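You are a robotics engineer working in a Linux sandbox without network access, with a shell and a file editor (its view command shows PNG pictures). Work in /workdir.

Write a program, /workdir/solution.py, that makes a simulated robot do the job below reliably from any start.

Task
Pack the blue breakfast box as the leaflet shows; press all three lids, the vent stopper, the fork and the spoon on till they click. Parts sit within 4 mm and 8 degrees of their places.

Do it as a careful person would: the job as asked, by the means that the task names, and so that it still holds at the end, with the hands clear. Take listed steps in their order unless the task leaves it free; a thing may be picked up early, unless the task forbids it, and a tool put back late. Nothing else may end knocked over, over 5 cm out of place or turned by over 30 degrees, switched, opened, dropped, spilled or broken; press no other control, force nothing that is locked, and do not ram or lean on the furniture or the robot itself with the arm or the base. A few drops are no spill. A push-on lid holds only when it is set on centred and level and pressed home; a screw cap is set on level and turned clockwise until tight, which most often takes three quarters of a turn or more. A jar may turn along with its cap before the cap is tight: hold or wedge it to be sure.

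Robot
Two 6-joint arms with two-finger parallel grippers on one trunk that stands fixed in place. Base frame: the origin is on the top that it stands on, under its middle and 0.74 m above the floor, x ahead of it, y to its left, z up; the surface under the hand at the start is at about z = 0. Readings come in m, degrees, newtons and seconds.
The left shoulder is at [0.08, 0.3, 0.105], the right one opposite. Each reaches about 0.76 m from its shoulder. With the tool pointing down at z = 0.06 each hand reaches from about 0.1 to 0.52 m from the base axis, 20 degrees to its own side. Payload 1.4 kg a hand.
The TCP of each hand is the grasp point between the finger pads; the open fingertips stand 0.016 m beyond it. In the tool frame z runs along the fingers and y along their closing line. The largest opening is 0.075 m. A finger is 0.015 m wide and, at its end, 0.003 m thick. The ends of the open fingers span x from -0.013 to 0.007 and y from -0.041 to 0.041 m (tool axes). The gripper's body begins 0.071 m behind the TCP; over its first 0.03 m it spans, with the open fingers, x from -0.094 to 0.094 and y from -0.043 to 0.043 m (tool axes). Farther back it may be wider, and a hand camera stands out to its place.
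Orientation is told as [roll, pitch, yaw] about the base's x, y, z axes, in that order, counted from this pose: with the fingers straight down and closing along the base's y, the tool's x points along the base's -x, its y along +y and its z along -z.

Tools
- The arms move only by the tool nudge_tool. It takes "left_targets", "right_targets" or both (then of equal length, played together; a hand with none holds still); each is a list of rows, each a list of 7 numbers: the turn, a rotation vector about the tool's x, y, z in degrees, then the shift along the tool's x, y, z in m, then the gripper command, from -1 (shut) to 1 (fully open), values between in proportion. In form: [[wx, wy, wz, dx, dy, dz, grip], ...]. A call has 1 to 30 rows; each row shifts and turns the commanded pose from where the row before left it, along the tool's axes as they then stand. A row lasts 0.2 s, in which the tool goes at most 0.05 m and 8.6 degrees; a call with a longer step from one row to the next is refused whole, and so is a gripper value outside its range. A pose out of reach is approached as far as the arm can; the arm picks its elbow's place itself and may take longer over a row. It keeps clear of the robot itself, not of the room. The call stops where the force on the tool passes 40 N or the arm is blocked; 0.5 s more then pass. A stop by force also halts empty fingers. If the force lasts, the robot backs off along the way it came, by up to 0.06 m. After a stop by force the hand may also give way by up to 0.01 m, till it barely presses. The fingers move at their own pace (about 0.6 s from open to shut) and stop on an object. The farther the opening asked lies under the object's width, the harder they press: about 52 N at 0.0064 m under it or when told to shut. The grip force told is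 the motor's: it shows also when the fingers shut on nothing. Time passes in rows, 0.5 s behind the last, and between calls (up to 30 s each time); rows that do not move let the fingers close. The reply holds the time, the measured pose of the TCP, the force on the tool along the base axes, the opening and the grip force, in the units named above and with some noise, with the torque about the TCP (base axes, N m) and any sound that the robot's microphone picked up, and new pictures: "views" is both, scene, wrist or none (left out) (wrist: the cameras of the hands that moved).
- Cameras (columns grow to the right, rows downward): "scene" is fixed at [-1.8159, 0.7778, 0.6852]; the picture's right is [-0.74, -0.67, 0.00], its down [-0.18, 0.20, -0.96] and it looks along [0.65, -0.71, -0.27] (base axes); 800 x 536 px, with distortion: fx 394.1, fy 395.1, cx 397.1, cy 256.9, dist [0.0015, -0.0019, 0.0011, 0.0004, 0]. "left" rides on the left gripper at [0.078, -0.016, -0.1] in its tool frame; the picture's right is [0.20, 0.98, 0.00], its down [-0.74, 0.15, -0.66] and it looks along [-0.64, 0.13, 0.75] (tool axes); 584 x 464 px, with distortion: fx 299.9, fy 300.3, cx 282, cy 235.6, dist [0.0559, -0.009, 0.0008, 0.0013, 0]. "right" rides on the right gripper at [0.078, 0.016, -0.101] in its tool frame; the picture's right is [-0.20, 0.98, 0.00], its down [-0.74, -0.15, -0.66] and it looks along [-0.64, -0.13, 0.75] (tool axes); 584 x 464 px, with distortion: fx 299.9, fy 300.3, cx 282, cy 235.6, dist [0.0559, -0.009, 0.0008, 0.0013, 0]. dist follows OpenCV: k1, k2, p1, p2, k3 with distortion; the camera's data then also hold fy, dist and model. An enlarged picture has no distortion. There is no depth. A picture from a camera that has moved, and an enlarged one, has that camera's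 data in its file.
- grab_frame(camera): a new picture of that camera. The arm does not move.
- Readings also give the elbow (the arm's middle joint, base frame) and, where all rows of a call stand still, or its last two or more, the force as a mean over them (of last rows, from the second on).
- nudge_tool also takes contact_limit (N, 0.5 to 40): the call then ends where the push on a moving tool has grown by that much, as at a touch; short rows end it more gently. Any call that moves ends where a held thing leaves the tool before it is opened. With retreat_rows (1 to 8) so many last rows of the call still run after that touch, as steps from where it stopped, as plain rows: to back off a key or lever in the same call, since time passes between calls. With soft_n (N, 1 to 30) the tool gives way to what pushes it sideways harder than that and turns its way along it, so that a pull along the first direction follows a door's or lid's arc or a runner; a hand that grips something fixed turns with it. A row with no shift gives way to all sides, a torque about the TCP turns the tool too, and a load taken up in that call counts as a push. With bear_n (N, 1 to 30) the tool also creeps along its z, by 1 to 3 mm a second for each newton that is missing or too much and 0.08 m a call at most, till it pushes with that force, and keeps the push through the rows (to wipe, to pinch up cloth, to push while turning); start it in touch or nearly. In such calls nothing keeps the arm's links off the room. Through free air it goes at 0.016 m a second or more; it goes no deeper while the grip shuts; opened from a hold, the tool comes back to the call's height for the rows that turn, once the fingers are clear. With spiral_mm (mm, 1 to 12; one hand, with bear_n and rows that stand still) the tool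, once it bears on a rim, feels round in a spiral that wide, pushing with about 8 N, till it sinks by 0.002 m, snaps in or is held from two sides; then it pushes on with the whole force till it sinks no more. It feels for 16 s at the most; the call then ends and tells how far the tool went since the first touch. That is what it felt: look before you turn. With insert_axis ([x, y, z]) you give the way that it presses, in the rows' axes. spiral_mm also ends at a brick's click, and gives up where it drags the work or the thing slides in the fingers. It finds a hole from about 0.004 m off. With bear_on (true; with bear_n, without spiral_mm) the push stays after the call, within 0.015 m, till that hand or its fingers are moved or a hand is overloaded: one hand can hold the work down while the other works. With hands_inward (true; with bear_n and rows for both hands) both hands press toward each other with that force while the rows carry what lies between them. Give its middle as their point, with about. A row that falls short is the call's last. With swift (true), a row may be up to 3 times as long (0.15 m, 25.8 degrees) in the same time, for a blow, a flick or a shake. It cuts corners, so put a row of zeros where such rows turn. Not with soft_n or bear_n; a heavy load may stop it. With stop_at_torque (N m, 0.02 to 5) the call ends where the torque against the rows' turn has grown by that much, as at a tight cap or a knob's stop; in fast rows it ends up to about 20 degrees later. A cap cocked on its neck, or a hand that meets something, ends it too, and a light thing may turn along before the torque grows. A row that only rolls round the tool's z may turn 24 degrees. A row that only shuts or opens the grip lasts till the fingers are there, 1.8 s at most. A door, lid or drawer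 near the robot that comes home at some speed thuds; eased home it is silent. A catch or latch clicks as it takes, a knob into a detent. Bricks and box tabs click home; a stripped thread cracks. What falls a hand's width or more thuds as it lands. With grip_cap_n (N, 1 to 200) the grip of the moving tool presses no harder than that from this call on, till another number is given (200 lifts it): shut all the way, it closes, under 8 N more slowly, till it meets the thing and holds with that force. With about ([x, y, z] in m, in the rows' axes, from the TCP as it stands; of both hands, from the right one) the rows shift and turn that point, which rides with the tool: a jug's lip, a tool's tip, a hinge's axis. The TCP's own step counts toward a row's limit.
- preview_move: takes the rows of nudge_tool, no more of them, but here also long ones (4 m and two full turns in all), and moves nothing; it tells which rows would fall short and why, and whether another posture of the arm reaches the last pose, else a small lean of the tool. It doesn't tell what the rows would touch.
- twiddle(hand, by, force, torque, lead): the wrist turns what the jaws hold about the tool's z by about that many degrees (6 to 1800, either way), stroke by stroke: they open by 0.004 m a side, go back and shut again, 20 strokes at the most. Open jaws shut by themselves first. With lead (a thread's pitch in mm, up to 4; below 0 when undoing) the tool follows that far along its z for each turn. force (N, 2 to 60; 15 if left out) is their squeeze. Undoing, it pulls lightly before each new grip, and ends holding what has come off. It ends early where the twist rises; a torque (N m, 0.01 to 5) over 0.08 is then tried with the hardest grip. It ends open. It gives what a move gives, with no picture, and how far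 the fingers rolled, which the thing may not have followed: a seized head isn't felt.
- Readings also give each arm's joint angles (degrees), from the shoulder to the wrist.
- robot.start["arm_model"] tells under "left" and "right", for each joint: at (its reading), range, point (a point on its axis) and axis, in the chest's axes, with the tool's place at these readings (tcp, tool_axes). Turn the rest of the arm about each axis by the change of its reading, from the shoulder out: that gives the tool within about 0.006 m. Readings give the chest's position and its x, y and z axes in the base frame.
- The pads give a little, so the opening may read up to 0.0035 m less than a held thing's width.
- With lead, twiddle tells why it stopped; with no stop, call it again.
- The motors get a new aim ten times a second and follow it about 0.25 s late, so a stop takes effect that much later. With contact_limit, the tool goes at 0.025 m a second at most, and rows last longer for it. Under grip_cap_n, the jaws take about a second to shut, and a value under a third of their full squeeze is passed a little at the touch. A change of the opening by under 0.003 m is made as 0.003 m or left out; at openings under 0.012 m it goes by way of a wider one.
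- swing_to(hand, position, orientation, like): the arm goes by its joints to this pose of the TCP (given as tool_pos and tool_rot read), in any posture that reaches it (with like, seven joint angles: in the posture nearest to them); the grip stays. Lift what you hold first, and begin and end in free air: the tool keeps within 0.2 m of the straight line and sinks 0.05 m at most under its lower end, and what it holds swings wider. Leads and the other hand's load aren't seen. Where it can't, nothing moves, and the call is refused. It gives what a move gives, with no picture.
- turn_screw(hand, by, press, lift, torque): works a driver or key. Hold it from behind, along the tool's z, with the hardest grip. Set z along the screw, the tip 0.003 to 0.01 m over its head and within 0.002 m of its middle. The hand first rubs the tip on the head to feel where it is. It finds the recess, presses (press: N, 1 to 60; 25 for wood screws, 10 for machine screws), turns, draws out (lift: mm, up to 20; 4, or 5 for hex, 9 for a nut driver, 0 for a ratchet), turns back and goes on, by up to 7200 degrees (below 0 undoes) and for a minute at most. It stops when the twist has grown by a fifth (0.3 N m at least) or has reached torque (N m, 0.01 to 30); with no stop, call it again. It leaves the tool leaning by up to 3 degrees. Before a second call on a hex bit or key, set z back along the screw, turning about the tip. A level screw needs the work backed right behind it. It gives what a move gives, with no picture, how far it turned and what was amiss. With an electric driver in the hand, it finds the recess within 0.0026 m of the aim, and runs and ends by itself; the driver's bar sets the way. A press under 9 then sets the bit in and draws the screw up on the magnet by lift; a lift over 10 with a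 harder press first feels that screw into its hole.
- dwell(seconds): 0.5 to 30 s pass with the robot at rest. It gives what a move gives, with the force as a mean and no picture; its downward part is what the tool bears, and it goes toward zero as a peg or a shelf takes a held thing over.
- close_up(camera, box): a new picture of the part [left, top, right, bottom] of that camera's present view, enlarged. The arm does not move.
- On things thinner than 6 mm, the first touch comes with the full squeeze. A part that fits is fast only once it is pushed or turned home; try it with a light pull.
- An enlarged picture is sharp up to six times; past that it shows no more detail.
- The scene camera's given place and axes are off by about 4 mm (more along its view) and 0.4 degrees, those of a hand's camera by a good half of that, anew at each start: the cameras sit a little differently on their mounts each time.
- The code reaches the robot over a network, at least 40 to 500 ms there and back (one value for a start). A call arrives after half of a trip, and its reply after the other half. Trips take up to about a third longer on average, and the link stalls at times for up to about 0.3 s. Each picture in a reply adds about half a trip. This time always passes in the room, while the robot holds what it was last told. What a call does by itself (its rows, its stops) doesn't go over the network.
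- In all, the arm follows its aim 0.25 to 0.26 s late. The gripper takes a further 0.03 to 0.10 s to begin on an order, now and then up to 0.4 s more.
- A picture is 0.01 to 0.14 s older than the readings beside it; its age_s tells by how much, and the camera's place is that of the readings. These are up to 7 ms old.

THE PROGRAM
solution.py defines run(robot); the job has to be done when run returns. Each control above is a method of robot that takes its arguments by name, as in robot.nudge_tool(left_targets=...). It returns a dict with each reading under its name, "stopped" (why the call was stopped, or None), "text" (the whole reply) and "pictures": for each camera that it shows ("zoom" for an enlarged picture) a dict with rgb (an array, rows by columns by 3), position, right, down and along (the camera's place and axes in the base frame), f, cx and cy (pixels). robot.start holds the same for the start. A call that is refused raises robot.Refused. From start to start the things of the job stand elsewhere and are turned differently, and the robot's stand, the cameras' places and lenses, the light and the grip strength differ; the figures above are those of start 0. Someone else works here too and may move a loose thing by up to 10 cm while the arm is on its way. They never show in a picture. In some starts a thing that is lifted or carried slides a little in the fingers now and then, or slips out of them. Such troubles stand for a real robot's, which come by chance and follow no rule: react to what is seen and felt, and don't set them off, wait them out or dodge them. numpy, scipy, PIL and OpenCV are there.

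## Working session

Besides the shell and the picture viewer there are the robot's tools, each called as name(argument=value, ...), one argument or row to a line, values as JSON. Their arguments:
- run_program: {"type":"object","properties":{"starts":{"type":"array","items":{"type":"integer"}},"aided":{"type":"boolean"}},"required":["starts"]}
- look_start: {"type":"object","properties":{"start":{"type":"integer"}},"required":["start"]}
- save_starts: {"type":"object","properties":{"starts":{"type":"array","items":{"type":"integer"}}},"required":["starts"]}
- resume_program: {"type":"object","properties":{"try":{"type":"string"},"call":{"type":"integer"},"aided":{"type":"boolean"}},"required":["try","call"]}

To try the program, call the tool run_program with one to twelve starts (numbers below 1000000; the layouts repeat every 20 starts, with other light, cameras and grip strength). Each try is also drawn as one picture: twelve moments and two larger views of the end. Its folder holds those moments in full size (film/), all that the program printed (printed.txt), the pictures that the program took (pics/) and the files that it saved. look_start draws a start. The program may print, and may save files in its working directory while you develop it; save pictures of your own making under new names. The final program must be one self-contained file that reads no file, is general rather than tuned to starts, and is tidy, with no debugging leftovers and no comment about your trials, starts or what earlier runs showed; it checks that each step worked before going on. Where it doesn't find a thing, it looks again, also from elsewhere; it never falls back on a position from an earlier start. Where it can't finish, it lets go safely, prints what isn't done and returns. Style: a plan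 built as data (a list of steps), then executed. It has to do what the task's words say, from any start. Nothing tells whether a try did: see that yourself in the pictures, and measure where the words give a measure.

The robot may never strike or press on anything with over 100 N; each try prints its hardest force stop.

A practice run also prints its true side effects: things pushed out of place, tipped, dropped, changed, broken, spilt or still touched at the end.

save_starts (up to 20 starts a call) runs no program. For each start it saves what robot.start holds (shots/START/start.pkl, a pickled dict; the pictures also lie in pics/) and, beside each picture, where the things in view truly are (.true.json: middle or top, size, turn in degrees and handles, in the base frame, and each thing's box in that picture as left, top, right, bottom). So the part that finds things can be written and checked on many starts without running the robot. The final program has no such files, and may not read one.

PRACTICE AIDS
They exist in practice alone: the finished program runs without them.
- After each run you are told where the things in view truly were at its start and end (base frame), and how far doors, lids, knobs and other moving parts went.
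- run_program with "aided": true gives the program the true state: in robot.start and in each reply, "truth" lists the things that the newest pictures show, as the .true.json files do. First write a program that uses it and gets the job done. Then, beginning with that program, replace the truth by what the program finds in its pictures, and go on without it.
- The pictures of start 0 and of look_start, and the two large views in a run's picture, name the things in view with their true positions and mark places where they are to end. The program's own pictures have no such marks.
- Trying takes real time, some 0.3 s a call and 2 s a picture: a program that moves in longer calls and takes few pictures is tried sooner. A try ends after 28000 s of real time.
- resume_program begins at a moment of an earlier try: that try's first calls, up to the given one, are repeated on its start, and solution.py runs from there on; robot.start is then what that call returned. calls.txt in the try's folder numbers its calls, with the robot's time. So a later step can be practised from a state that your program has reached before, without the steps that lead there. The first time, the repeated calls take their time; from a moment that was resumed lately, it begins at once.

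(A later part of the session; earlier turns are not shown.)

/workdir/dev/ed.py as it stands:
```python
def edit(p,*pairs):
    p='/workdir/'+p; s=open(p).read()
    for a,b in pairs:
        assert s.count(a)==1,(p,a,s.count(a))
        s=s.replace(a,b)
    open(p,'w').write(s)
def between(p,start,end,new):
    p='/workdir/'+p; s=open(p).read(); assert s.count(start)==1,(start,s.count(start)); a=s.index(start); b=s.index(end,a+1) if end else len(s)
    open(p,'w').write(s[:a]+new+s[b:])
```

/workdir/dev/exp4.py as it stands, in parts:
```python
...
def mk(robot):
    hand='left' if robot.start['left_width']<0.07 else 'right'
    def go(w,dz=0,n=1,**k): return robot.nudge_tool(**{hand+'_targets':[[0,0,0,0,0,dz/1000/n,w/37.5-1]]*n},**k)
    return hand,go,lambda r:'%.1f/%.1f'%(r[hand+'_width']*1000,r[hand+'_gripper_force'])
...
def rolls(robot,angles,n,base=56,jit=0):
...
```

resume_program(
  try="101_start250",
  call=334,
)

```text
start 250: the program ran to its end; ended at 752 s after 73 calls; force stops 0; side effects: none; picture: runs/112_start250/film.png
truly, at the start (base frame, m): blue breakfast box middle [0.333, -0.009, 0.028], turned -91.0 degrees; long divider middle [0.404, 0.178, 0.033], turned -90.0 degrees; short divider middle [0.259, 0.18, 0.033], turned 0.0 degrees; green dip pot middle [0.175, 0.222, 0.023], turned -60.0 degrees; red dip pot middle [0.234, 0.345, 0.028], turned -90.0 degrees; toasted sandwich middle [0.48, 0.363, 0.026], turned -103.0 degrees; toasted sandwich middle [0.34, 0.355, 0.026], turned -24.0 degrees; green pot lid middle [0.314, 0.26, 0.015], turned -90.0 degrees; red pot lid middle [0.196, 0.132, 0.011], turned 121.0 degrees; box lid middle [0.392, -0.255, 0.026], turned -94.0 degrees; orange fork middle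 [0.224, -0.228, 0.023], turned -94.0 degrees; orange spoon middle [0.284, -0.232, 0.023], turned -94.0 degrees; grey packing board middle [0.344, 0.285, 0.013], turned -90.0 degrees; black packing board middle [0.331, -0.281, 0.009], turned -94.0 degrees; napkin middle [0.326, -0.57, 0.024], its own corners [[0.333, -0.585, 0.001], [0.389, -0.651, 0.005], [0.402, -0.579, 0.031], [0.207, -0.483, 0.003]], 23% lying open; leaflet middle [0.602, 0.003, 0.133], turned -89.0 degrees
truly, at the end (base frame, m): blue breakfast box middle [0.332, -0.009, 0.028], turned -91.0 degrees; long divider middle [0.331, -0.031, 0.027], turned -91.0 degrees; short divider middle [0.33, -0.067, 0.027], turned -91.0 degrees; toasted sandwich middle [0.479, 0.363, 0.026], turned -103.0 degrees; toasted sandwich middle [0.306, 0.028, 0.02], turned -92.0 degrees; green pot lid middle [0.362, -0.068, 0.037], turned 11.0 degrees; red pot lid middle [0.299, -0.067, 0.037], turned -62.0 degrees; box lid middle [0.392, -0.255, 0.026], turned -94.0 degrees; orange fork middle [0.224, -0.228, 0.023], turned -94.0 degrees; orange spoon middle [0.284, -0.232, 0.023], turned -94.0 degrees; grey packing board middle [0.344, 0.285, 0.013], turned -90.0 degrees; napkin middle [0.326, -0.57, 0.024], its own corners [[0.333, -0.585, 0.001], [0.389, -0.651, 0.005], [0.402, -0.579, 0.031], [0.207, -0.483, 0.003]], 23% lying open; black packing board middle [0.331, -0.281, 0.009], turned -94.0 degrees; leaflet middle [0.602, 0.003, 0.133], turned -89.0 degrees
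42 47.9/0.0 44.9/0.1 42.0/0.6 42.0/0.7 | 41 46.9/0.0 43.9/0.1 40.4/1.2 40.4/1.6 | 40.5 46.4/0.1 43.3/0.6 39.8/1.9 39.8/1.9 | 40 45.7/0.1 42.8/0.6 39.1/2.2 39.1/2.3 | 39.5 45.1/0.0 42.3/0.7 38.9/2.8 38.9/2.9 | 39 44.9/0.0 41.8/1.1 38.4/3.4 38.4/3.1 | 38.5 44.4/0.0 41.5/0.8 38.2/3.4 38.1/3.3 | 38 44.1/0.1 41.3/1.0 37.9/3.5 37.9/3.6 | 41 46.9/0.0 43.9/0.3 40.4/1.3 40.4/1.9 |
```

```bash
cd /workdir; cat > dev/exp5.py <<'EOF'
import exp4,numpy as np
def curve(robot,angles,ws,top=5):
    hand,go,f=exp4.mk(robot); at=0
    def g():
        r=[robot.dwell(seconds=0.5) for _ in range(2)]
        return r[-1][hand+'_width']*1000,np.mean([x[hand+'_gripper_force'] for x in r])
    for a in angles:
        go(52,grip_cap_n=200); d=a-at; at=a
        robot.nudge_tool(**{hand+'_targets':[[d/2,0,0,0,0,0,52/37.5-1]]*2},about=[0,0,0.016]); print('\nroll',a,end=': ')
        for w in ws:
            go(w+4.5); c=go(w); x,F=g(); print('%g %.1f/%.1f'%(w,x,F),end=' | ')
            if F>top: break
    go(56)
EOF
cat > solution.py <<'EOF'
import sys,time; sys.path.insert(0,'/workdir/dev')
import exp5
def run(robot): exp5.curve(robot,(0,-1,1,-2,2,0),(42.5,41.5,40.5,39.5,38.5),4.5)
EOF
```

```text
(no output)
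```

resume_program(
  try="083_start222",
  call=283,
)

```text
start 222: the program ran to its end; ended at 700 s after 133 calls; force stops 0; side effects: lunch sandwich1 broken; picture: runs/113_start222/film.png
truly, at the start (base frame, m): blue breakfast box middle [0.327, -0.044, 0.028], turned -98.0 degrees; long divider middle [0.404, 0.128, 0.033], turned -90.0 degrees; short divider middle [0.259, 0.13, 0.033], turned 0.0 degrees; green dip pot middle [0.151, 0.164, 0.018], turned 115.0 degrees; red dip pot middle [0.234, 0.295, 0.028], turned -90.0 degrees; toasted sandwich middle [0.34, 0.293, 0.026], turned 19.0 degrees; toasted sandwich middle [0.181, 0.005, 0.016], turned -160.0 degrees; green pot lid middle [0.314, 0.21, 0.015], turned -90.0 degrees; red pot lid middle [0.332, 0.384, 0.015], turned -77.0 degrees; box lid middle [0.381, -0.314, 0.026], turned -94.0 degrees; orange fork middle [0.212, -0.285, 0.023], turned -94.0 degrees; orange spoon middle [0.272, -0.289, 0.023], turned -94.0 degrees; grey packing board middle [0.344, 0.235, 0.013], turned -90.0 degrees; black packing board middle [0.319, -0.339, 0.009], turned -94.0 degrees; leaflet middle [0.6, -0.051, 0.133], turned -90.0 degrees; napkin middle [0.326, -0.62, 0.024], its own corners [[0.333, -0.635, 0.001], [0.389, -0.701, 0.005], [0.402, -0.629, 0.031], [0.207, -0.533, 0.003]], 23% lying open
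truly, at the end (base frame, m): blue breakfast box middle [0.327, -0.044, 0.028], turned -98.0 degrees; long divider middle [0.323, -0.066, 0.027], turned -98.0 degrees; short divider middle [0.319, -0.101, 0.027], turned -98.0 degrees; toasted sandwich middle [0.339, 0.293, 0.026], turned 19.0 degrees; toasted sandwich middle [0.181, 0.005, 0.016], turned -160.0 degrees; green pot lid middle [0.348, -0.106, 0.037], turned 69.0 degrees; red pot lid middle [0.289, -0.096, 0.037], turned 170.0 degrees; box lid middle [0.381, -0.314, 0.026], turned -94.0 degrees; orange vent stopper middle [0.155, -0.386, 0.009], turned 113.0 degrees; orange fork middle [0.212, -0.285, 0.023], turned -94.0 degrees; orange spoon middle [0.272, -0.289, 0.023], turned -94.0 degrees; grey packing board middle [0.344, 0.235, 0.013], turned -90.0 degrees; napkin middle [0.326, -0.62, 0.024], its own corners [[0.333, -0.635, 0.001], [0.389, -0.701, 0.005], [0.402, -0.629, 0.031], [0.207, -0.533, 0.003]], 23% lying open; black packing board middle [0.319, -0.339, 0.009], turned -94.0 degrees; leaflet middle [0.6, -0.051, 0.133], turned -90.0 degrees

roll 0: 42.5 41.1/1.6 | 41.5 40.3/1.3 | 40.5 40.7/1.1 | 39.5 38.5/2.4 | 38.5 37.0/3.7 | 
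roll -1: 42.5 40.7/1.2 | 41.5 40.3/1.3 | 40.5 40.7/1.3 | 39.5 38.1/2.4 | 38.5 37.0/3.2 | 
roll 1: 42.5 40.7/1.4 | 41.5 40.3/0.9 | 40.5 40.7/1.5 | 39.5 39.2/0.7 | 38.5 38.5/0.6 | 
roll -2: 42.5 42.5/0.1 | 41.5 41.4/0.1 | 40.5 40.3/0.1 | 39.5 39.6/0.8 | 38.5 38.9/0.2 | 
roll 2: 42.5 42.9/0.1 | 41.5 41.8/0.1 | 40.5 40.7/0.0 | 39.5 40.0/0.1 | 38.5 38.9/0.5 | 
roll 0: 42.5 42.9/0.0 | 41.5 42.2/0.1 | 40.5 41.1/0.1 | 39.5 40.0/0.1 | 38.5 38.9/0.0 |
```

```bash
cd /workdir; cat >> dev/exp5.py <<'EOF'
def air(robot,hand='right'):
    import time
    rng=np.random.default_rng(1)
    def go(w,n=1,**k): r=robot.nudge_tool(**{hand+'_targets':[[0,0,0,0,0,0,w/37.5-1]]*n},**k); return r[hand+'_width']*1000,r[hand+'_gripper_force'],r['t']
    for cap,a,b in ((2,56,38),(2,42.5,39.4),(200,42.5,39.4),(200,44,39.4)):
        out=[]
        for i in range(70):
            go(a+6,grip_cap_n=200); t=go(a)[2]; time.sleep(rng.uniform(0,0.3)); n=1+i%3
            x=go(b,n,grip_cap_n=cap); y=go(b); out.append((x[0],x[1],y[0],y[1],n))
        out=np.array(out); print('cap',cap,a,b,'first',np.percentile(out[:,0],[0,10,50,90,100]).round(1),'second',np.percentile(out[:,2],[0,10,50,90,100]).round(1),'odd',[tuple(o.round(1).tolist()) for o in out if max(o[1],o[3])>3 or min(o[0],o[2])<b-2.5][:8])
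EOF
cat > solution.py <<'EOF'
import sys,time; sys.path.insert(0,'/workdir/dev')
import exp5
def run(robot): exp5.air(robot)
EOF
```

```text
(no output)
```

resume_program(
  try="101_start250",
  call=334,
)

```text
start 250: the program ran to its end; ended at 1930 s after 1120 calls; force stops 0; side effects: none; picture: runs/114_start250/film.png
truly, at the start (base frame, m): blue breakfast box middle [0.333, -0.009, 0.028], turned -91.0 degrees; long divider middle [0.404, 0.178, 0.033], turned -90.0 degrees; short divider middle [0.259, 0.18, 0.033], turned 0.0 degrees; green dip pot middle [0.175, 0.222, 0.023], turned -60.0 degrees; red dip pot middle [0.234, 0.345, 0.028], turned -90.0 degrees; toasted sandwich middle [0.48, 0.363, 0.026], turned -103.0 degrees; toasted sandwich middle [0.34, 0.355, 0.026], turned -24.0 degrees; green pot lid middle [0.314, 0.26, 0.015], turned -90.0 degrees; red pot lid middle [0.196, 0.132, 0.011], turned 121.0 degrees; box lid middle [0.392, -0.255, 0.026], turned -94.0 degrees; orange fork middle [0.224, -0.228, 0.023], turned -94.0 degrees; orange spoon middle [0.284, -0.232, 0.023], turned -94.0 degrees; grey packing board middle [0.344, 0.285, 0.013], turned -90.0 degrees; black packing board middle [0.331, -0.281, 0.009], turned -94.0 degrees; napkin middle [0.326, -0.57, 0.024], its own corners [[0.333, -0.585, 0.001], [0.389, -0.651, 0.005], [0.402, -0.579, 0.031], [0.207, -0.483, 0.003]], 23% lying open; leaflet middle [0.602, 0.003, 0.133], turned -89.0 degrees
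truly, at the end (base frame, m): blue breakfast box middle [0.332, -0.009, 0.028], turned -91.0 degrees; long divider middle [0.331, -0.031, 0.027], turned -91.0 degrees; short divider middle [0.33, -0.067, 0.027], turned -91.0 degrees; toasted sandwich middle [0.48, 0.363, 0.026], turned -103.0 degrees; toasted sandwich middle [0.306, 0.028, 0.02], turned -92.0 degrees; green pot lid middle [0.362, -0.068, 0.037], turned 11.0 degrees; red pot lid middle [0.299, -0.067, 0.037], turned -62.0 degrees; box lid middle [0.392, -0.255, 0.026], turned -94.0 degrees; orange fork middle [0.224, -0.228, 0.023], turned -94.0 degrees; orange spoon middle [0.284, -0.232, 0.023], turned -94.0 degrees; grey packing board middle [0.344, 0.285, 0.013], turned -90.0 degrees; napkin middle [0.326, -0.57, 0.024], its own corners [[0.333, -0.585, 0.001], [0.389, -0.651, 0.005], [0.402, -0.579, 0.031], [0.207, -0.483, 0.003]], 23% lying open; black packing board middle [0.331, -0.281, 0.009], turned -94.0 degrees; leaflet middle [0.602, 0.003, 0.133], turned -89.0 degrees
cap 2 56 38 first [36.9 36.9 37.2 38.2 38.2] second [36.9 36.9 37.2 38.2 38.2] odd []
cap 2 42.5 39.4 first [38.1 38.1 38.1 39.1 39.1] second [38.1 38.1 38.1 39.1 39.1] odd []
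cap 200 42.5 39.4 first [39.1 39.1 39.1 39.1 39.1] second [39.1 39.1 39.1 39.1 39.1] odd []
cap 200 44 39.4 first [39.1 39.1 39.1 39.1 39.1] second [39.1 39.1 39.1 39.1 39.1] odd []
```

```bash
cd /workdir; cat >> dev/exp5.py <<'EOF'
def stats(robot,steps,n,cap=200,rolls=(0,1,-1,2,-2,0.5,-0.5,1.5,-1.5),last=None):
    import time
    hand,go,f=exp4.mk(robot); rng=np.random.default_rng(3); at=0; out=[]; weak=0
    for i in range(n):
        a=rolls[i%len(rolls)]; d=a-at; at=a; go(steps[0],grip_cap_n=200)
        robot.nudge_tool(**{hand+'_targets':[[d,0,0,0,0,0,steps[0]/37.5-1]]},about=[0,0,0.016]); time.sleep(rng.uniform(0,0.1)); row=[]
        for j,w in enumerate(steps[1:]):
            c=go(w,grip_cap_n=cap if j>=len(steps)-1-(last or 9) else 200); row+=[c[hand+'_width']*1000,c[hand+'_gripper_force']]
        out.append(row); weak=(weak+1)*(row[-1]+0.6*(row[-2]-40)<0.5)
        if weak==3: print('DENT',i,rolls[(i-2)%len(rolls)],np.round(out[-6:],1).tolist()); out=out[:-3]; break
    print('n',len(out)); print(np.percentile(out,[0,5,50,95,100],axis=0).round(1).T.tolist()); go(56)
EOF
cat > solution.py <<'EOF'
import sys,time; sys.path.insert(0,'/workdir/dev')
import exp5
def run(robot): exp5.stats(robot,(45.6,42.5,39.4),300)
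EOF
```

```text
(no output)
```

resume_program(
  try="083_start222",
  call=283,
)

```text
start 222: the program ran to its end; ended at 581 s after 17 calls; force stops 0; side effects: lunch sandwich1 broken; picture: runs/115_start222/film.png
truly, at the start (base frame, m): blue breakfast box middle [0.327, -0.044, 0.028], turned -98.0 degrees; long divider middle [0.404, 0.128, 0.033], turned -90.0 degrees; short divider middle [0.259, 0.13, 0.033], turned 0.0 degrees; green dip pot middle [0.151, 0.164, 0.018], turned 115.0 degrees; red dip pot middle [0.234, 0.295, 0.028], turned -90.0 degrees; toasted sandwich middle [0.34, 0.293, 0.026], turned 19.0 degrees; toasted sandwich middle [0.181, 0.005, 0.016], turned -160.0 degrees; green pot lid middle [0.314, 0.21, 0.015], turned -90.0 degrees; red pot lid middle [0.332, 0.384, 0.015], turned -77.0 degrees; box lid middle [0.381, -0.314, 0.026], turned -94.0 degrees; orange fork middle [0.212, -0.285, 0.023], turned -94.0 degrees; orange spoon middle [0.272, -0.289, 0.023], turned -94.0 degrees; grey packing board middle [0.344, 0.235, 0.013], turned -90.0 degrees; black packing board middle [0.319, -0.339, 0.009], turned -94.0 degrees; leaflet middle [0.6, -0.051, 0.133], turned -90.0 degrees; napkin middle [0.326, -0.62, 0.024], its own corners [[0.333, -0.635, 0.001], [0.389, -0.701, 0.005], [0.402, -0.629, 0.031], [0.207, -0.533, 0.003]], 23% lying open
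truly, at the end (base frame, m): blue breakfast box middle [0.327, -0.044, 0.028], turned -98.0 degrees; long divider middle [0.323, -0.066, 0.027], turned -98.0 degrees; short divider middle [0.319, -0.101, 0.027], turned -98.0 degrees; toasted sandwich middle [0.341, 0.293, 0.026], turned 18.0 degrees; toasted sandwich middle [0.181, 0.005, 0.016], turned -160.0 degrees; green pot lid middle [0.348, -0.106, 0.037], turned 69.0 degrees; red pot lid middle [0.289, -0.096, 0.037], turned 170.0 degrees; box lid middle [0.381, -0.314, 0.026], turned -94.0 degrees; orange vent stopper middle [0.155, -0.386, 0.009], turned 113.0 degrees; orange fork middle [0.212, -0.285, 0.023], turned -94.0 degrees; orange spoon middle [0.272, -0.289, 0.023], turned -94.0 degrees; grey packing board middle [0.344, 0.235, 0.013], turned -90.0 degrees; napkin middle [0.326, -0.62, 0.024], its own corners [[0.333, -0.635, 0.001], [0.389, -0.701, 0.005], [0.402, -0.629, 0.031], [0.207, -0.533, 0.003]], 23% lying open; black packing board middle [0.319, -0.339, 0.009], turned -94.0 degrees; leaflet middle [0.6, -0.051, 0.133], turned -90.0 degrees
DENT 3 1 [[40.7, 0.8, 38.5, 1.7], [42.5, 0.8, 38.9, 0.1], [42.9, 0.0, 39.2, 0.5], [42.2, 0.1, 39.2, 0.8]]
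n 1
[[40.7, 40.7, 40.7, 40.7, 40.7], [0.8, 0.8, 0.8, 0.8, 0.8], [38.5, 38.5, 38.5, 38.5, 38.5], [1.7, 1.7, 1.7, 1.7, 1.7]]
```

```bash
cd /workdir; cat > solution.py <<'EOF'
import sys,time; sys.path.insert(0,'/workdir/dev')
import exp5
def run(robot): exp5.stats(robot,(45.6,42.5,38,38),300,cap=2,last=1.5)
EOF
sed -i 's/j>=len(steps)-1-(last or 9)/j>=len(steps)-1-int((last or 9)+0.5)/' dev/exp5.py
```

```text
(no output)
```

resume_program(
  try="083_start222",
  call=283,
)

```text
start 222: the program ran to its end; ended at 642 s after 81 calls; force stops 0; side effects: lunch sandwich1 broken; picture: runs/116_start222/film.png
truly, at the start (base frame, m): blue breakfast box middle [0.327, -0.044, 0.028], turned -98.0 degrees; long divider middle [0.404, 0.128, 0.033], turned -90.0 degrees; short divider middle [0.259, 0.13, 0.033], turned 0.0 degrees; green dip pot middle [0.151, 0.164, 0.018], turned 115.0 degrees; red dip pot middle [0.234, 0.295, 0.028], turned -90.0 degrees; toasted sandwich middle [0.34, 0.293, 0.026], turned 19.0 degrees; toasted sandwich middle [0.181, 0.005, 0.016], turned -160.0 degrees; green pot lid middle [0.314, 0.21, 0.015], turned -90.0 degrees; red pot lid middle [0.332, 0.384, 0.015], turned -77.0 degrees; box lid middle [0.381, -0.314, 0.026], turned -94.0 degrees; orange fork middle [0.212, -0.285, 0.023], turned -94.0 degrees; orange spoon middle [0.272, -0.289, 0.023], turned -94.0 degrees; grey packing board middle [0.344, 0.235, 0.013], turned -90.0 degrees; black packing board middle [0.319, -0.339, 0.009], turned -94.0 degrees; leaflet middle [0.6, -0.051, 0.133], turned -90.0 degrees; napkin middle [0.326, -0.62, 0.024], its own corners [[0.333, -0.635, 0.001], [0.389, -0.701, 0.005], [0.402, -0.629, 0.031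], [0.207, -0.533, 0.003]], 23% lying open
truly, at the end (base frame, m): blue breakfast box middle [0.327, -0.044, 0.028], turned -98.0 degrees; long divider middle [0.323, -0.066, 0.027], turned -98.0 degrees; short divider middle [0.319, -0.101, 0.027], turned -98.0 degrees; toasted sandwich middle [0.344, 0.29, 0.026], turned 18.0 degrees; toasted sandwich middle [0.181, 0.005, 0.016], turned -160.0 degrees; green pot lid middle [0.348, -0.106, 0.037], turned 69.0 degrees; red pot lid middle [0.289, -0.096, 0.037], turned 170.0 degrees; box lid middle [0.381, -0.314, 0.026], turned -94.0 degrees; orange vent stopper middle [0.155, -0.386, 0.009], turned 113.0 degrees; orange fork middle [0.212, -0.285, 0.023], turned -94.0 degrees; orange spoon middle [0.272, -0.289, 0.023], turned -94.0 degrees; grey packing board middle [0.344, 0.235, 0.013], turned -90.0 degrees; napkin middle [0.326, -0.62, 0.024], its own corners [[0.333, -0.635, 0.001], [0.389, -0.701, 0.005], [0.402, -0.629, 0.031], [0.207, -0.533, 0.003]], 23% lying open; black packing board middle [0.319, -0.339, 0.009], turned -94.0 degrees; leaflet middle [0.6, -0.051, 0.133], turned -90.0 degrees
DENT 15 -2 [[41.1, 0.8, 39.6, 2.0, 39.6, 1.9], [42.5, 0.7, 37.7, 2.9, 37.7, 2.6], [42.5, 0.2, 38.9, 1.9, 38.9, 1.3], [42.9, 0.0, 37.7, 1.6, 37.7, 1.7], [42.5, 0.1, 38.9, 1.7, 37.7, 0.2], [42.9, 0.1, 36.3, 0.7, 36.3, 1.3]]
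n 13
[[40.7, 40.7, 42.5, 42.5, 42.5], [0.2, 0.4, 0.9, 1.8, 2.0], [37.0, 37.0, 38.9, 41.7, 42.5], [1.2, 1.3, 2.5, 3.2, 3.3], [37.0, 37.0, 38.1, 40.8, 42.5], [1.3, 1.7, 2.6, 3.7, 3.8]]
```

```bash
cd /workdir; cat > solution.py <<'EOF'
import sys,time; sys.path.insert(0,'/workdir/dev')
import exp5
def run(robot): exp5.stats(robot,(56,44.5,41,38,38),300,cap=2)
EOF
```

```text
(no output)
```

resume_program(
  try="083_start222",
  call=283,
)

```text
start 222: the program ran to its end; ended at 625 s after 61 calls; force stops 0; side effects: lunch sandwich1 broken; picture: runs/117_start222/film.png
truly, at the start (base frame, m): blue breakfast box middle [0.327, -0.044, 0.028], turned -98.0 degrees; long divider middle [0.404, 0.128, 0.033], turned -90.0 degrees; short divider middle [0.259, 0.13, 0.033], turned 0.0 degrees; green dip pot middle [0.151, 0.164, 0.018], turned 115.0 degrees; red dip pot middle [0.234, 0.295, 0.028], turned -90.0 degrees; toasted sandwich middle [0.34, 0.293, 0.026], turned 19.0 degrees; toasted sandwich middle [0.181, 0.005, 0.016], turned -160.0 degrees; green pot lid middle [0.314, 0.21, 0.015], turned -90.0 degrees; red pot lid middle [0.332, 0.384, 0.015], turned -77.0 degrees; box lid middle [0.381, -0.314, 0.026], turned -94.0 degrees; orange fork middle [0.212, -0.285, 0.023], turned -94.0 degrees; orange spoon middle [0.272, -0.289, 0.023], turned -94.0 degrees; grey packing board middle [0.344, 0.235, 0.013], turned -90.0 degrees; black packing board middle [0.319, -0.339, 0.009], turned -94.0 degrees; leaflet middle [0.6, -0.051, 0.133], turned -90.0 degrees; napkin middle [0.326, -0.62, 0.024], its own corners [[0.333, -0.635, 0.001], [0.389, -0.701, 0.005], [0.402, -0.629, 0.031], [0.207, -0.533, 0.003]], 23% lying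 open
truly, at the end (base frame, m): blue breakfast box middle [0.327, -0.044, 0.028], turned -98.0 degrees; long divider middle [0.323, -0.066, 0.027], turned -98.0 degrees; short divider middle [0.319, -0.101, 0.027], turned -98.0 degrees; toasted sandwich middle [0.34, 0.292, 0.026], turned 18.0 degrees; toasted sandwich middle [0.181, 0.005, 0.016], turned -160.0 degrees; green pot lid middle [0.348, -0.106, 0.037], turned 69.0 degrees; red pot lid middle [0.289, -0.096, 0.037], turned 170.0 degrees; box lid middle [0.381, -0.314, 0.026], turned -94.0 degrees; orange vent stopper middle [0.155, -0.386, 0.009], turned 113.0 degrees; orange fork middle [0.212, -0.285, 0.023], turned -94.0 degrees; orange spoon middle [0.272, -0.289, 0.023], turned -94.0 degrees; grey packing board middle [0.344, 0.235, 0.013], turned -90.0 degrees; napkin middle [0.326, -0.62, 0.024], its own corners [[0.333, -0.635, 0.001], [0.389, -0.701, 0.005], [0.402, -0.629, 0.031], [0.207, -0.533, 0.003]], 23% lying open; black packing board middle [0.319, -0.339, 0.009], turned -94.0 degrees; leaflet middle [0.6, -0.051, 0.133], turned -90.0 degrees
DENT 9 1.5 [[42.9, 0.7, 41.1, 2.0, 38.9, 1.9, 38.9, 2.0], [42.9, 0.7, 41.4, 0.0, 38.1, 2.8, 38.1, 2.8], [44.0, 0.1, 39.2, 1.6, 39.2, 2.0, 39.2, 1.6], [44.4, 0.1, 40.7, 1.5, 38.5, 0.1, 38.1, 0.7], [42.9, 0.0, 39.2, 0.2, 35.5, 1.3, 38.5, 0.6], [44.4, 0.0, 40.3, 0.0, 36.6, 0.6, 36.6, 0.4]]
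n 7
[[42.9, 42.9, 43.3, 44.0, 44.0], [0.1, 0.3, 0.7, 1.3, 1.4], [39.2, 39.2, 40.0, 42.0, 42.2], [0.0, 0.0, 1.6, 2.0, 2.0], [38.1, 38.3, 39.2, 39.9, 40.0], [1.7, 1.7, 1.9, 2.6, 2.8], [38.1, 38.3, 39.2, 40.0, 40.0], [1.6, 1.7, 2.0, 2.6, 2.8]]
```

```bash
cd /workdir; cat > solution.py <<'EOF'
import sys,time; sys.path.insert(0,'/workdir/dev')
import exp4
def run(robot):
    hand,go,f=exp4.mk(robot)
    for w in (47,56,47,56):
        r=go(w); print(w,f(r),'%.2f'%r['t'],f(go(w)),f(robot.dwell(seconds=0.5)),end=' | ')
EOF
```

```text
(no output)
```

resume_program(
  try="101_start250",
  call=334,
)

```text
start 250: the program ran to its end; ended at 681 s after 12 calls; force stops 0; side effects: none; picture: runs/118_start250/film.png
truly, at the start (base frame, m): blue breakfast box middle [0.333, -0.009, 0.028], turned -91.0 degrees; long divider middle [0.404, 0.178, 0.033], turned -90.0 degrees; short divider middle [0.259, 0.18, 0.033], turned 0.0 degrees; green dip pot middle [0.175, 0.222, 0.023], turned -60.0 degrees; red dip pot middle [0.234, 0.345, 0.028], turned -90.0 degrees; toasted sandwich middle [0.48, 0.363, 0.026], turned -103.0 degrees; toasted sandwich middle [0.34, 0.355, 0.026], turned -24.0 degrees; green pot lid middle [0.314, 0.26, 0.015], turned -90.0 degrees; red pot lid middle [0.196, 0.132, 0.011], turned 121.0 degrees; box lid middle [0.392, -0.255, 0.026], turned -94.0 degrees; orange fork middle [0.224, -0.228, 0.023], turned -94.0 degrees; orange spoon middle [0.284, -0.232, 0.023], turned -94.0 degrees; grey packing board middle [0.344, 0.285, 0.013], turned -90.0 degrees; black packing board middle [0.331, -0.281, 0.009], turned -94.0 degrees; napkin middle [0.326, -0.57, 0.024], its own corners [[0.333, -0.585, 0.001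], [0.389, -0.651, 0.005], [0.402, -0.579, 0.031], [0.207, -0.483, 0.003]], 23% lying open; leaflet middle [0.602, 0.003, 0.133], turned -89.0 degrees
truly, at the end (base frame, m): blue breakfast box middle [0.332, -0.009, 0.028], turned -91.0 degrees; long divider middle [0.331, -0.031, 0.027], turned -91.0 degrees; short divider middle [0.33, -0.067, 0.027], turned -91.0 degrees; toasted sandwich middle [0.48, 0.363, 0.026], turned -103.0 degrees; toasted sandwich middle [0.306, 0.028, 0.02], turned -92.0 degrees; green pot lid middle [0.362, -0.068, 0.037], turned 11.0 degrees; red pot lid middle [0.299, -0.067, 0.037], turned -62.0 degrees; box lid middle [0.392, -0.255, 0.026], turned -94.0 degrees; orange fork middle [0.224, -0.228, 0.023], turned -94.0 degrees; orange spoon middle [0.284, -0.232, 0.023], turned -94.0 degrees; grey packing board middle [0.344, 0.285, 0.013], turned -90.0 degrees; napkin middle [0.326, -0.57, 0.024], its own corners [[0.333, -0.585, 0.001], [0.389, -0.651, 0.005], [0.402, -0.579, 0.031], [0.207, -0.483, 0.003]], 23% lying open; black packing board middle [0.331, -0.281, 0.009], turned -94.0 degrees; leaflet middle [0.602, 0.003, 0.133], turned -89.0 degrees
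47 46.8/0.1 669.30 46.8/0.0 46.8/0.1 | 56 55.8/0.1 672.40 55.8/0.1 55.8/0.0 | 47 45.7/0.1 675.80 45.7/0.1 45.7/0.1 | 56 55.8/0.0 678.70 55.8/0.1 55.8/0.1 |
```

```bash
cd /workdir; cat >> dev/exp5.py <<'EOF'
def p0(robot,rolls,n,seed,ask=38,cap=2):
    import time
    hand,go,f=exp4.mk(robot); rng=np.random.default_rng(seed); at=0; out=[]; weak=0; go(56,grip_cap_n=cap)
    for i in range(n):
        a=rolls[i%len(rolls)]; b=a+rng.uniform(-0.5,0.5); d=b-at; at=b; wide=rng.uniform(54,57); go(wide)
        robot.nudge_tool(**{hand+'_targets':[[d,0,0,0,0,0,wide/37.5-1]]},about=[0,0,0.016]); time.sleep(rng.uniform(0,0.1)); row=[a]
        for j in range(2): c=go(ask); row+=[c[hand+'_width']*1000,c[hand+'_gripper_force']]
        out.append(row); weak=(weak+1)*(row[-1]+0.6*(row[-2]-40)<0)
        if weak==3: print('DENT',i,np.round(out[-5:],1).tolist()); out=out[:-3]; break
    out=np.array(out)
    for a in rolls: o=out[out[:,0]==a]; print(a,'n',len(o),'firm %.2f'%(o[:,3]<39.8).mean(),'Fmax %.1f'%o[:,[2,4]].max(),'F>4:',(o[:,[2,4]].max(1)>4).sum(),end=' | ')
    go(56)
EOF
cat > solution.py <<'EOF'
import sys,time; sys.path.insert(0,'/workdir/dev')
import exp5
def run(robot): exp5.p0(robot,(0,2.5,-2.5),450,1)
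EOF
```

```text
(no output)
```

resume_program(
  try="101_start250",
  call=334,
)

```text
start 250: the program ran to its end; ended at 876 s after 182 calls; force stops 0; side effects: lunch sandwich1 broken; picture: runs/119_start250/film.png
truly, at the start (base frame, m): blue breakfast box middle [0.333, -0.009, 0.028], turned -91.0 degrees; long divider middle [0.404, 0.178, 0.033], turned -90.0 degrees; short divider middle [0.259, 0.18, 0.033], turned 0.0 degrees; green dip pot middle [0.175, 0.222, 0.023], turned -60.0 degrees; red dip pot middle [0.234, 0.345, 0.028], turned -90.0 degrees; toasted sandwich middle [0.48, 0.363, 0.026], turned -103.0 degrees; toasted sandwich middle [0.34, 0.355, 0.026], turned -24.0 degrees; green pot lid middle [0.314, 0.26, 0.015], turned -90.0 degrees; red pot lid middle [0.196, 0.132, 0.011], turned 121.0 degrees; box lid middle [0.392, -0.255, 0.026], turned -94.0 degrees; orange fork middle [0.224, -0.228, 0.023], turned -94.0 degrees; orange spoon middle [0.284, -0.232, 0.023], turned -94.0 degrees; grey packing board middle [0.344, 0.285, 0.013], turned -90.0 degrees; black packing board middle [0.331, -0.281, 0.009], turned -94.0 degrees; napkin middle [0.326, -0.57, 0.024], its own corners [[0.333, -0.585, 0.001], [0.389, -0.651, 0.005], [0.402, -0.579, 0.031], [0.207, -0.483, 0.003]], 23% lying open; leaflet middle [0.602, 0.003, 0.133], turned -89.0 degrees
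truly, at the end (base frame, m): blue breakfast box middle [0.332, -0.009, 0.028], turned -91.0 degrees; long divider middle [0.331, -0.031, 0.027], turned -91.0 degrees; short divider middle [0.33, -0.067, 0.027], turned -91.0 degrees; toasted sandwich middle [0.478, 0.369, 0.026], turned -102.0 degrees; toasted sandwich middle [0.306, 0.028, 0.02], turned -92.0 degrees; green pot lid middle [0.362, -0.068, 0.037], turned 11.0 degrees; red pot lid middle [0.299, -0.067, 0.037], turned -62.0 degrees; box lid middle [0.392, -0.255, 0.026], turned -94.0 degrees; orange fork middle [0.224, -0.228, 0.023], turned -94.0 degrees; orange spoon middle [0.284, -0.232, 0.023], turned -94.0 degrees; grey packing board middle [0.344, 0.285, 0.013], turned -90.0 degrees; napkin middle [0.326, -0.57, 0.024], its own corners [[0.333, -0.585, 0.001], [0.389, -0.651, 0.005], [0.402, -0.579, 0.031], [0.207, -0.483, 0.003]], 23% lying open; black packing board middle [0.331, -0.281, 0.009], turned -94.0 degrees; leaflet middle [0.602, 0.003, 0.133], turned -89.0 degrees
DENT 44 [[2.5, 39.0, 4.8, 38.5, 2.9], [-2.5, 39.3, 4.3, 39.0, 2.7], [0.0, 31.3, 6.8, 37.8, 0.1], [2.5, 37.0, 0.4, 37.0, 0.5], [-2.5, 37.0, 0.5, 37.0, 0.4]]
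0 n 14 firm 0.57 Fmax 6.0 F>4: 2 | 2.5 n 14 firm 0.86 Fmax 11.9 F>4: 9 | -2.5 n 14 firm 0.71 Fmax 6.1 F>4: 6 |
```

```bash
cd /workdir; sed -i "s/    out=np.array(out)\n    for a in rolls/XX/" dev/exp5.py; ./py - <<'EOF'
from ed import *
edit('dev/exp5.py',("def p0(robot,rolls,n,seed,ask=38,cap=2):","def p0(robot,rolls,n,seed,ask=38,cap=2,show=0):"),("    out=np.array(out)\n    for a in rolls","    out=np.array(out); print(*['%g:%.1f/%.1f>%.1f/%.1f'%tuple(o) for o in out[:show]])\n    for a in rolls[:len(out)]"))
EOF
cat > solution.py <<'EOF'
import sys,time; sys.path.insert(0,'/workdir/dev')
import exp5
def run(robot): exp5.p0(robot,(0,2.5,-2.5),150,1,ask=0,show=15)
EOF
```

```text
(no output)
```

resume_program(
  try="101_start250",
  call=334,
)

```text
start 250: the program ran to its end; ended at 1371 s after 602 calls; force stops 0; side effects: none; picture: runs/120_start250/film.png
truly, at the start (base frame, m): blue breakfast box middle [0.333, -0.009, 0.028], turned -91.0 degrees; long divider middle [0.404, 0.178, 0.033], turned -90.0 degrees; short divider middle [0.259, 0.18, 0.033], turned 0.0 degrees; green dip pot middle [0.175, 0.222, 0.023], turned -60.0 degrees; red dip pot middle [0.234, 0.345, 0.028], turned -90.0 degrees; toasted sandwich middle [0.48, 0.363, 0.026], turned -103.0 degrees; toasted sandwich middle [0.34, 0.355, 0.026], turned -24.0 degrees; green pot lid middle [0.314, 0.26, 0.015], turned -90.0 degrees; red pot lid middle [0.196, 0.132, 0.011], turned 121.0 degrees; box lid middle [0.392, -0.255, 0.026], turned -94.0 degrees; orange fork middle [0.224, -0.228, 0.023], turned -94.0 degrees; orange spoon middle [0.284, -0.232, 0.023], turned -94.0 degrees; grey packing board middle [0.344, 0.285, 0.013], turned -90.0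 degrees; black packing board middle [0.331, -0.281, 0.009], turned -94.0 degrees; napkin middle [0.326, -0.57, 0.024], its own corners [[0.333, -0.585, 0.001], [0.389, -0.651, 0.005], [0.402, -0.579, 0.031], [0.207, -0.483, 0.003]], 23% lying open; leaflet middle [0.602, 0.003, 0.133], turned -89.0 degrees
truly, at the end (base frame, m): blue breakfast box middle [0.332, -0.009, 0.028], turned -91.0 degrees; long divider middle [0.331, -0.031, 0.027], turned -91.0 degrees; short divider middle [0.33, -0.067, 0.027], turned -91.0 degrees; toasted sandwich middle [0.485, 0.384, 0.026], turned -103.0 degrees; toasted sandwich middle [0.306, 0.028, 0.02], turned -92.0 degrees; green pot lid middle [0.362, -0.068, 0.037], turned 11.0 degrees; red pot lid middle [0.299, -0.067, 0.037], turned -62.0 degrees; box lid middle [0.392, -0.255, 0.026], turned -94.0 degrees; orange fork middle [0.224, -0.228, 0.023], turned -94.0 degrees; orange spoon middle [0.284, -0.232, 0.023], turned -94.0 degrees; grey packing board middle [0.344, 0.285, 0.013], turned -90.0 degrees; napkin middle [0.326, -0.57, 0.024], its own corners [[0.333, -0.585, 0.001], [0.389, -0.651, 0.005], [0.402, -0.579, 0.031], [0.207, -0.483, 0.003]], 23% lying open; black packing board middle [0.331, -0.281, 0.009], turned -94.0 degrees; leaflet middle [0.602, 0.003, 0.133], turned -89.0 degrees
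0:40.4/1.5>40.4/1.2 2.5:40.6/1.4>40.6/1.7 -2.5:40.2/2.2>40.2/1.9 0:37.9/3.5>37.9/3.9 2.5:37.2/4.6>37.2/4.1 -2.5:38.1/3.7>38.1/3.3 0:38.7/3.0>38.7/2.7 2.5:40.9/0.9>37.5/4.7 -2.5:40.8/1.9>40.9/1.1 0:40.4/1.5>40.4/1.9 2.5:39.0/2.7>39.0/2.7 -2.5:38.2/5.0>37.9/3.9 0:41.4/2.7>41.4/2.2 2.5:38.1/3.1>38.1/3.9 -2.5:40.5/2.1>40.6/1.6
0 n 50 firm 0.56 Fmax 10.2 F>4: 11 | 2.5 n 50 firm 0.82 Fmax 10.3 F>4: 24 | -2.5 n 50 firm 0.68 Fmax 10.4 F>4: 16 |
```

```bash
cd /workdir; cat > solution.py <<'EOF'
import sys,time; sys.path.insert(0,'/workdir/dev')
import exp5
def run(robot): exp5.p0(robot,(1,3.5,-1.5,0),240,2,ask=0,show=12)
EOF
```

```text
(no output)
```

resume_program(
  try="083_start222",
  call=283,
)

```text
start 222: the program ran to its end; ended at 1598 s after 962 calls; force stops 0; side effects: none; picture: runs/121_start222/film.png
truly, at the start (base frame, m): blue breakfast box middle [0.327, -0.044, 0.028], turned -98.0 degrees; long divider middle [0.404, 0.128, 0.033], turned -90.0 degrees; short divider middle [0.259, 0.13, 0.033], turned 0.0 degrees; green dip pot middle [0.151, 0.164, 0.018], turned 115.0 degrees; red dip pot middle [0.234, 0.295, 0.028], turned -90.0 degrees; toasted sandwich middle [0.34, 0.293, 0.026], turned 19.0 degrees; toasted sandwich middle [0.181, 0.005, 0.016], turned -160.0 degrees; green pot lid middle [0.314, 0.21, 0.015], turned -90.0 degrees; red pot lid middle [0.332, 0.384, 0.015], turned -77.0 degrees; box lid middle [0.381, -0.314, 0.026], turned -94.0 degrees; orange fork middle [0.212, -0.285, 0.023], turned -94.0 degrees; orange spoon middle [0.272, -0.289, 0.023], turned -94.0 degrees; grey packing board middle [0.344, 0.235, 0.013], turned -90.0 degrees; black packing board middle [0.319, -0.339, 0.009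], turned -94.0 degrees; leaflet middle [0.6, -0.051, 0.133], turned -90.0 degrees; napkin middle [0.326, -0.62, 0.024], its own corners [[0.333, -0.635, 0.001], [0.389, -0.701, 0.005], [0.402, -0.629, 0.031], [0.207, -0.533, 0.003]], 23% lying open
truly, at the end (base frame, m): blue breakfast box middle [0.327, -0.044, 0.028], turned -98.0 degrees; long divider middle [0.323, -0.066, 0.027], turned -98.0 degrees; short divider middle [0.319, -0.101, 0.027], turned -98.0 degrees; toasted sandwich middle [0.319, 0.285, 0.026], turned 19.0 degrees; toasted sandwich middle [0.181, 0.005, 0.016], turned -160.0 degrees; green pot lid middle [0.348, -0.106, 0.037], turned 69.0 degrees; red pot lid middle [0.289, -0.096, 0.037], turned 170.0 degrees; box lid middle [0.381, -0.314, 0.026], turned -94.0 degrees; orange vent stopper middle [0.155, -0.386, 0.009], turned 113.0 degrees; orange fork middle [0.212, -0.285, 0.023], turned -94.0 degrees; orange spoon middle [0.272, -0.289, 0.023], turned -94.0 degrees; grey packing board middle [0.344, 0.235, 0.013], turned -90.0 degrees; napkin middle [0.326, -0.62, 0.024], its own corners [[0.333, -0.635, 0.001], [0.389, -0.701, 0.005], [0.402, -0.629, 0.031], [0.207, -0.533, 0.003]], 23% lying open; black packing board middle [0.319, -0.339, 0.009], turned -94.0 degrees; leaflet middle [0.6, -0.051, 0.133], turned -90.0 degrees
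1:38.5/2.3>38.5/2.3 3.5:38.5/2.6>38.5/2.7 -1.5:38.5/3.2>38.1/3.0 0:40.7/1.4>35.9/4.8 1:38.9/2.5>38.9/2.3 3.5:41.1/0.8>36.3/4.9 -1.5:38.1/3.9>38.1/2.9 0:37.7/3.4>37.7/2.8 1:38.1/4.5>37.7/3.3 3.5:38.5/4.2>38.5/3.0 -1.5:41.1/1.1>37.4/3.6 0:38.5/2.5>38.1/2.5
1 n 60 firm 0.97 Fmax 9.3 F>4: 18 | 3.5 n 60 firm 0.90 Fmax 10.4 F>4: 20 | -1.5 n 60 firm 0.95 Fmax 9.2 F>4: 11 | 0 n 60 firm 0.78 Fmax 8.1 F>4: 14 |
```

```bash
cd /workdir; for d in src_bak_020 src_bak_040 src_bak_079; do grep -n -A2 "'sandwich': Kind" $d/d_parts.py; done; for f in runs/0[0-4]*/source.py; do echo $(echo $f | cut -d/ -f2 | cut -c1-3) $(grep -A1 "'sandwich': Kind" $f | tr -d '\n' | cut -c1-220); done | uniq -f1 | head -20; ls dev/*.md dev/*.txt 2>/dev/null
```

```text
119:    'sandwich': Kind(SANDWICH, HALF, 5, 25, [((x, 0, 21), 0, 43) for x in (0, -10, 10)], 3.5, 6, 37, lean=8, rolls=(0, -8, 8, -16, 16)),
120-    'box lid': Kind(BOX_LID, WHOLE, 8, 10, [((0, 0, 15), 0, 12)], lean=4, marks=PRINTS),
121-    'stopper': Kind(STOPPER, 0, 2, 12, [((0, 0, 8), None, 18)], lean=8, reach=8),
147:    'sandwich': Kind(SANDWICH, HALF, 5, 25, {UPRIGHT: [((x, 0, 21), 0, 43) for x in (0, -10, 10)]}, 3.5, 6, 37, lean=8,
148-                     rolls=(0, -8, 8, -16, 16)),
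149-    'box lid': Kind(BOX_LID, WHOLE, 8, 10, {UPRIGHT: [((0, 0, 15), 0, 12)]}, lean=4, marks=PRINTS),
160:    'sandwich': Kind(SANDWICH, HALF, 5, 25, {UPRIGHT: [((x, 0, 21), 0, 43) for x in (0, -10, 10)]}, 2, 38, lean=8,
161-                     rolls=(0, -8, 8, -16, 16)),
162-    'box lid': Kind(BOX_LID, WHOLE, 8, 10, {UPRIGHT: [((0, 0, 15), 0, 12)]}, lean=4, marks=PRINTS),
009 'sandwich': Kind(SANDWICH, HALF, 5, 25, [((x, 0, 21), 0, 43) for x in (0, -10, 10)], 4, lean=8), 'box lid': Kind(BOX_LID, WHOLE, 8, 10, [((0, 0, 15), 0, 12)], lean=4, marks=PRINTS),
012 'sandwich': Kind(SANDWICH, HALF, 5, 25, [((x, 0, 21), 0, 43) for x in (0, -10, 10)], 4, 9, lean=8), 'box lid': Kind(BOX_LID, WHOLE, 8, 10, [((0, 0, 15), 0, 12)], lean=4, marks=PRINTS),
015 'sandwich': Kind(SANDWICH, HALF, 5, 25, [((x, 0, 21), 0, 43) for x in (0, -10, 10)], 6, 6, 38, lean=8), 'box lid': Kind(BOX_LID, WHOLE, 8, 10, [((0, 0, 15), 0, 12)], lean=4, marks=PRINTS),
018 'sandwich': Kind(SANDWICH, HALF, 5, 25, [((x, 0, 21), 0, 43) for x in (0, -10, 10)], 6, 6, 38, lean=8, rolls=(0, -8, 8, -16, 16)), 'box lid': Kind(BOX_LID, WHOLE, 8, 10, [((0, 0, 15), 0, 12)], lean=4, marks=PRINTS
019 'sandwich': Kind(SANDWICH, HALF, 5, 25, [((x, 0, 21), 0, 43) for x in (0, -10, 10)], 3.5, 6, 37, lean=8, rolls=(0, -8, 8, -16, 16)), 'box lid': Kind(BOX_LID, WHOLE, 8, 10, [((0, 0, 15), 0, 12)], lean=4, marks=PRIN
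021 'sandwich': Kind(SANDWICH, HALF, 5, 25, {UPRIGHT: [((x, 0, 21), 0, 43) for x in (0, -10, 10)]}, 3.5, 6, 37, lean=8, rolls=(0, -8, 8, -16, 16)),
040 'sandwich': Kind(SANDWICH, HALF, 5, 25, {UPRIGHT: [((x, 0, 21), 0, 43) for x in (0, -10, 10)]}, 2, 7, lean=8, rolls=(0, -8, 8, -16, 16)),
dev/nstep.txt
dev/resume.txt
dev/surveys.txt
```

```bash
cd /workdir; for f in runs/0[3-8]*/source.py; do echo $(echo $f | cut -d/ -f2 | cut -c1-3) $(grep -A1 "'sandwich': Kind" $f | tr -d '\n' | grep -o "\]}.*lean"); done | uniq | uniq -f1 -c; ls -d runs/04[0-9]* | tr '\n' ' '; for d in runs/040*; do echo $d; awk '/STEP first sandwich/{p=1} /STEP box lid/{p=0} p' $d/log.txt | grep -o "w[0-9.]* g[0-9]*" | awk '{w=substr($1,2)+0; if (w<43) print}' | uniq | tr '\n' ' ' | cut -c1-330; echo; done
```

```text
      2 040 ]}, 2, 7, lean
      1 057 ]}, 2, 7, 38, lean
     14 062 ]}, 2, 38, lean
runs/040_start41 runs/040_start43 runs/040_start46 runs/040_start54 runs/040_start55 runs/040_start58 runs/041_start60 runs/041_start62 runs/041_start64 runs/041_start65 runs/041_start67 runs/041_start68 runs/041_start69 runs/041_start70 runs/041_start71 runs/041_start72 runs/041_start73 runs/041_start77 runs/042_start68 runs/043_start68 runs/044_start62 runs/045_start68 runs/046_start62 runs/047_start60 runs/048_start62 runs/049_start60 runs/040_start41
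w39.9 g3 w39.8 g3 w39.8 g4 w39.8 g2 w39.7 g3 w40.1 g2 w40.3 g2 w40.3 g1 w40.3 g2 w40.3 g1 w40.3 g2 w40.3 g3 

runs/040_start43
w40.6 g2 w40.3 g2 w40.6 g1 w40.6 g2 w40.6 g3 w40.6 g2 w40.6 g3 w42.4 g2 w0.0 g44 w38.7 g3 w38.7 g4 w38.7 g3 w38.7 g4 w38.7 g3 

runs/040_start46
w39.6 g3 w39.6 g2 w39.6 g3 w39.6 g2 w39.6 g3 w39.6 g2 w39.6 g3 w40.8 g2 w40.8 g1 w41.2 g2 w41.2 g3 w0.0 g14 w42.8 g4 w42.8 g3 w0.0 g28 w39.6 g3 w39.6 g4 w39.6 g3 w40.0 g4 w39.6 g10 w38.4 g3 w38.0 g4 w38.0 g3 w38.0 g4 w38.4 g3 w38.0 g3 

runs/040_start54
w39.4 g2 w39.2 g2 w40.5 g2 w40.5 g1 w40.3 g1 w40.7 g5 w40.1 g2 w40.1 g3 

runs/040_start55
w40.5 g1 w36.5 g4 w36.5 g5 w36.5 g4 w39.6 g8 w37.4 g3 w37.4 g4 

runs/040_start58
w40.5 g2 w40.6 g2 w40.5 g1 w40.5 g2 w40.5 g1 w39.3 g2 w39.5 g2 w39.3 g2 w41.0 g2 w37.2 g3 w37.2 g4 w37.2 g3 w38.4 g6 w37.8 g3 w39.3 g3 w39.3 g2 
```

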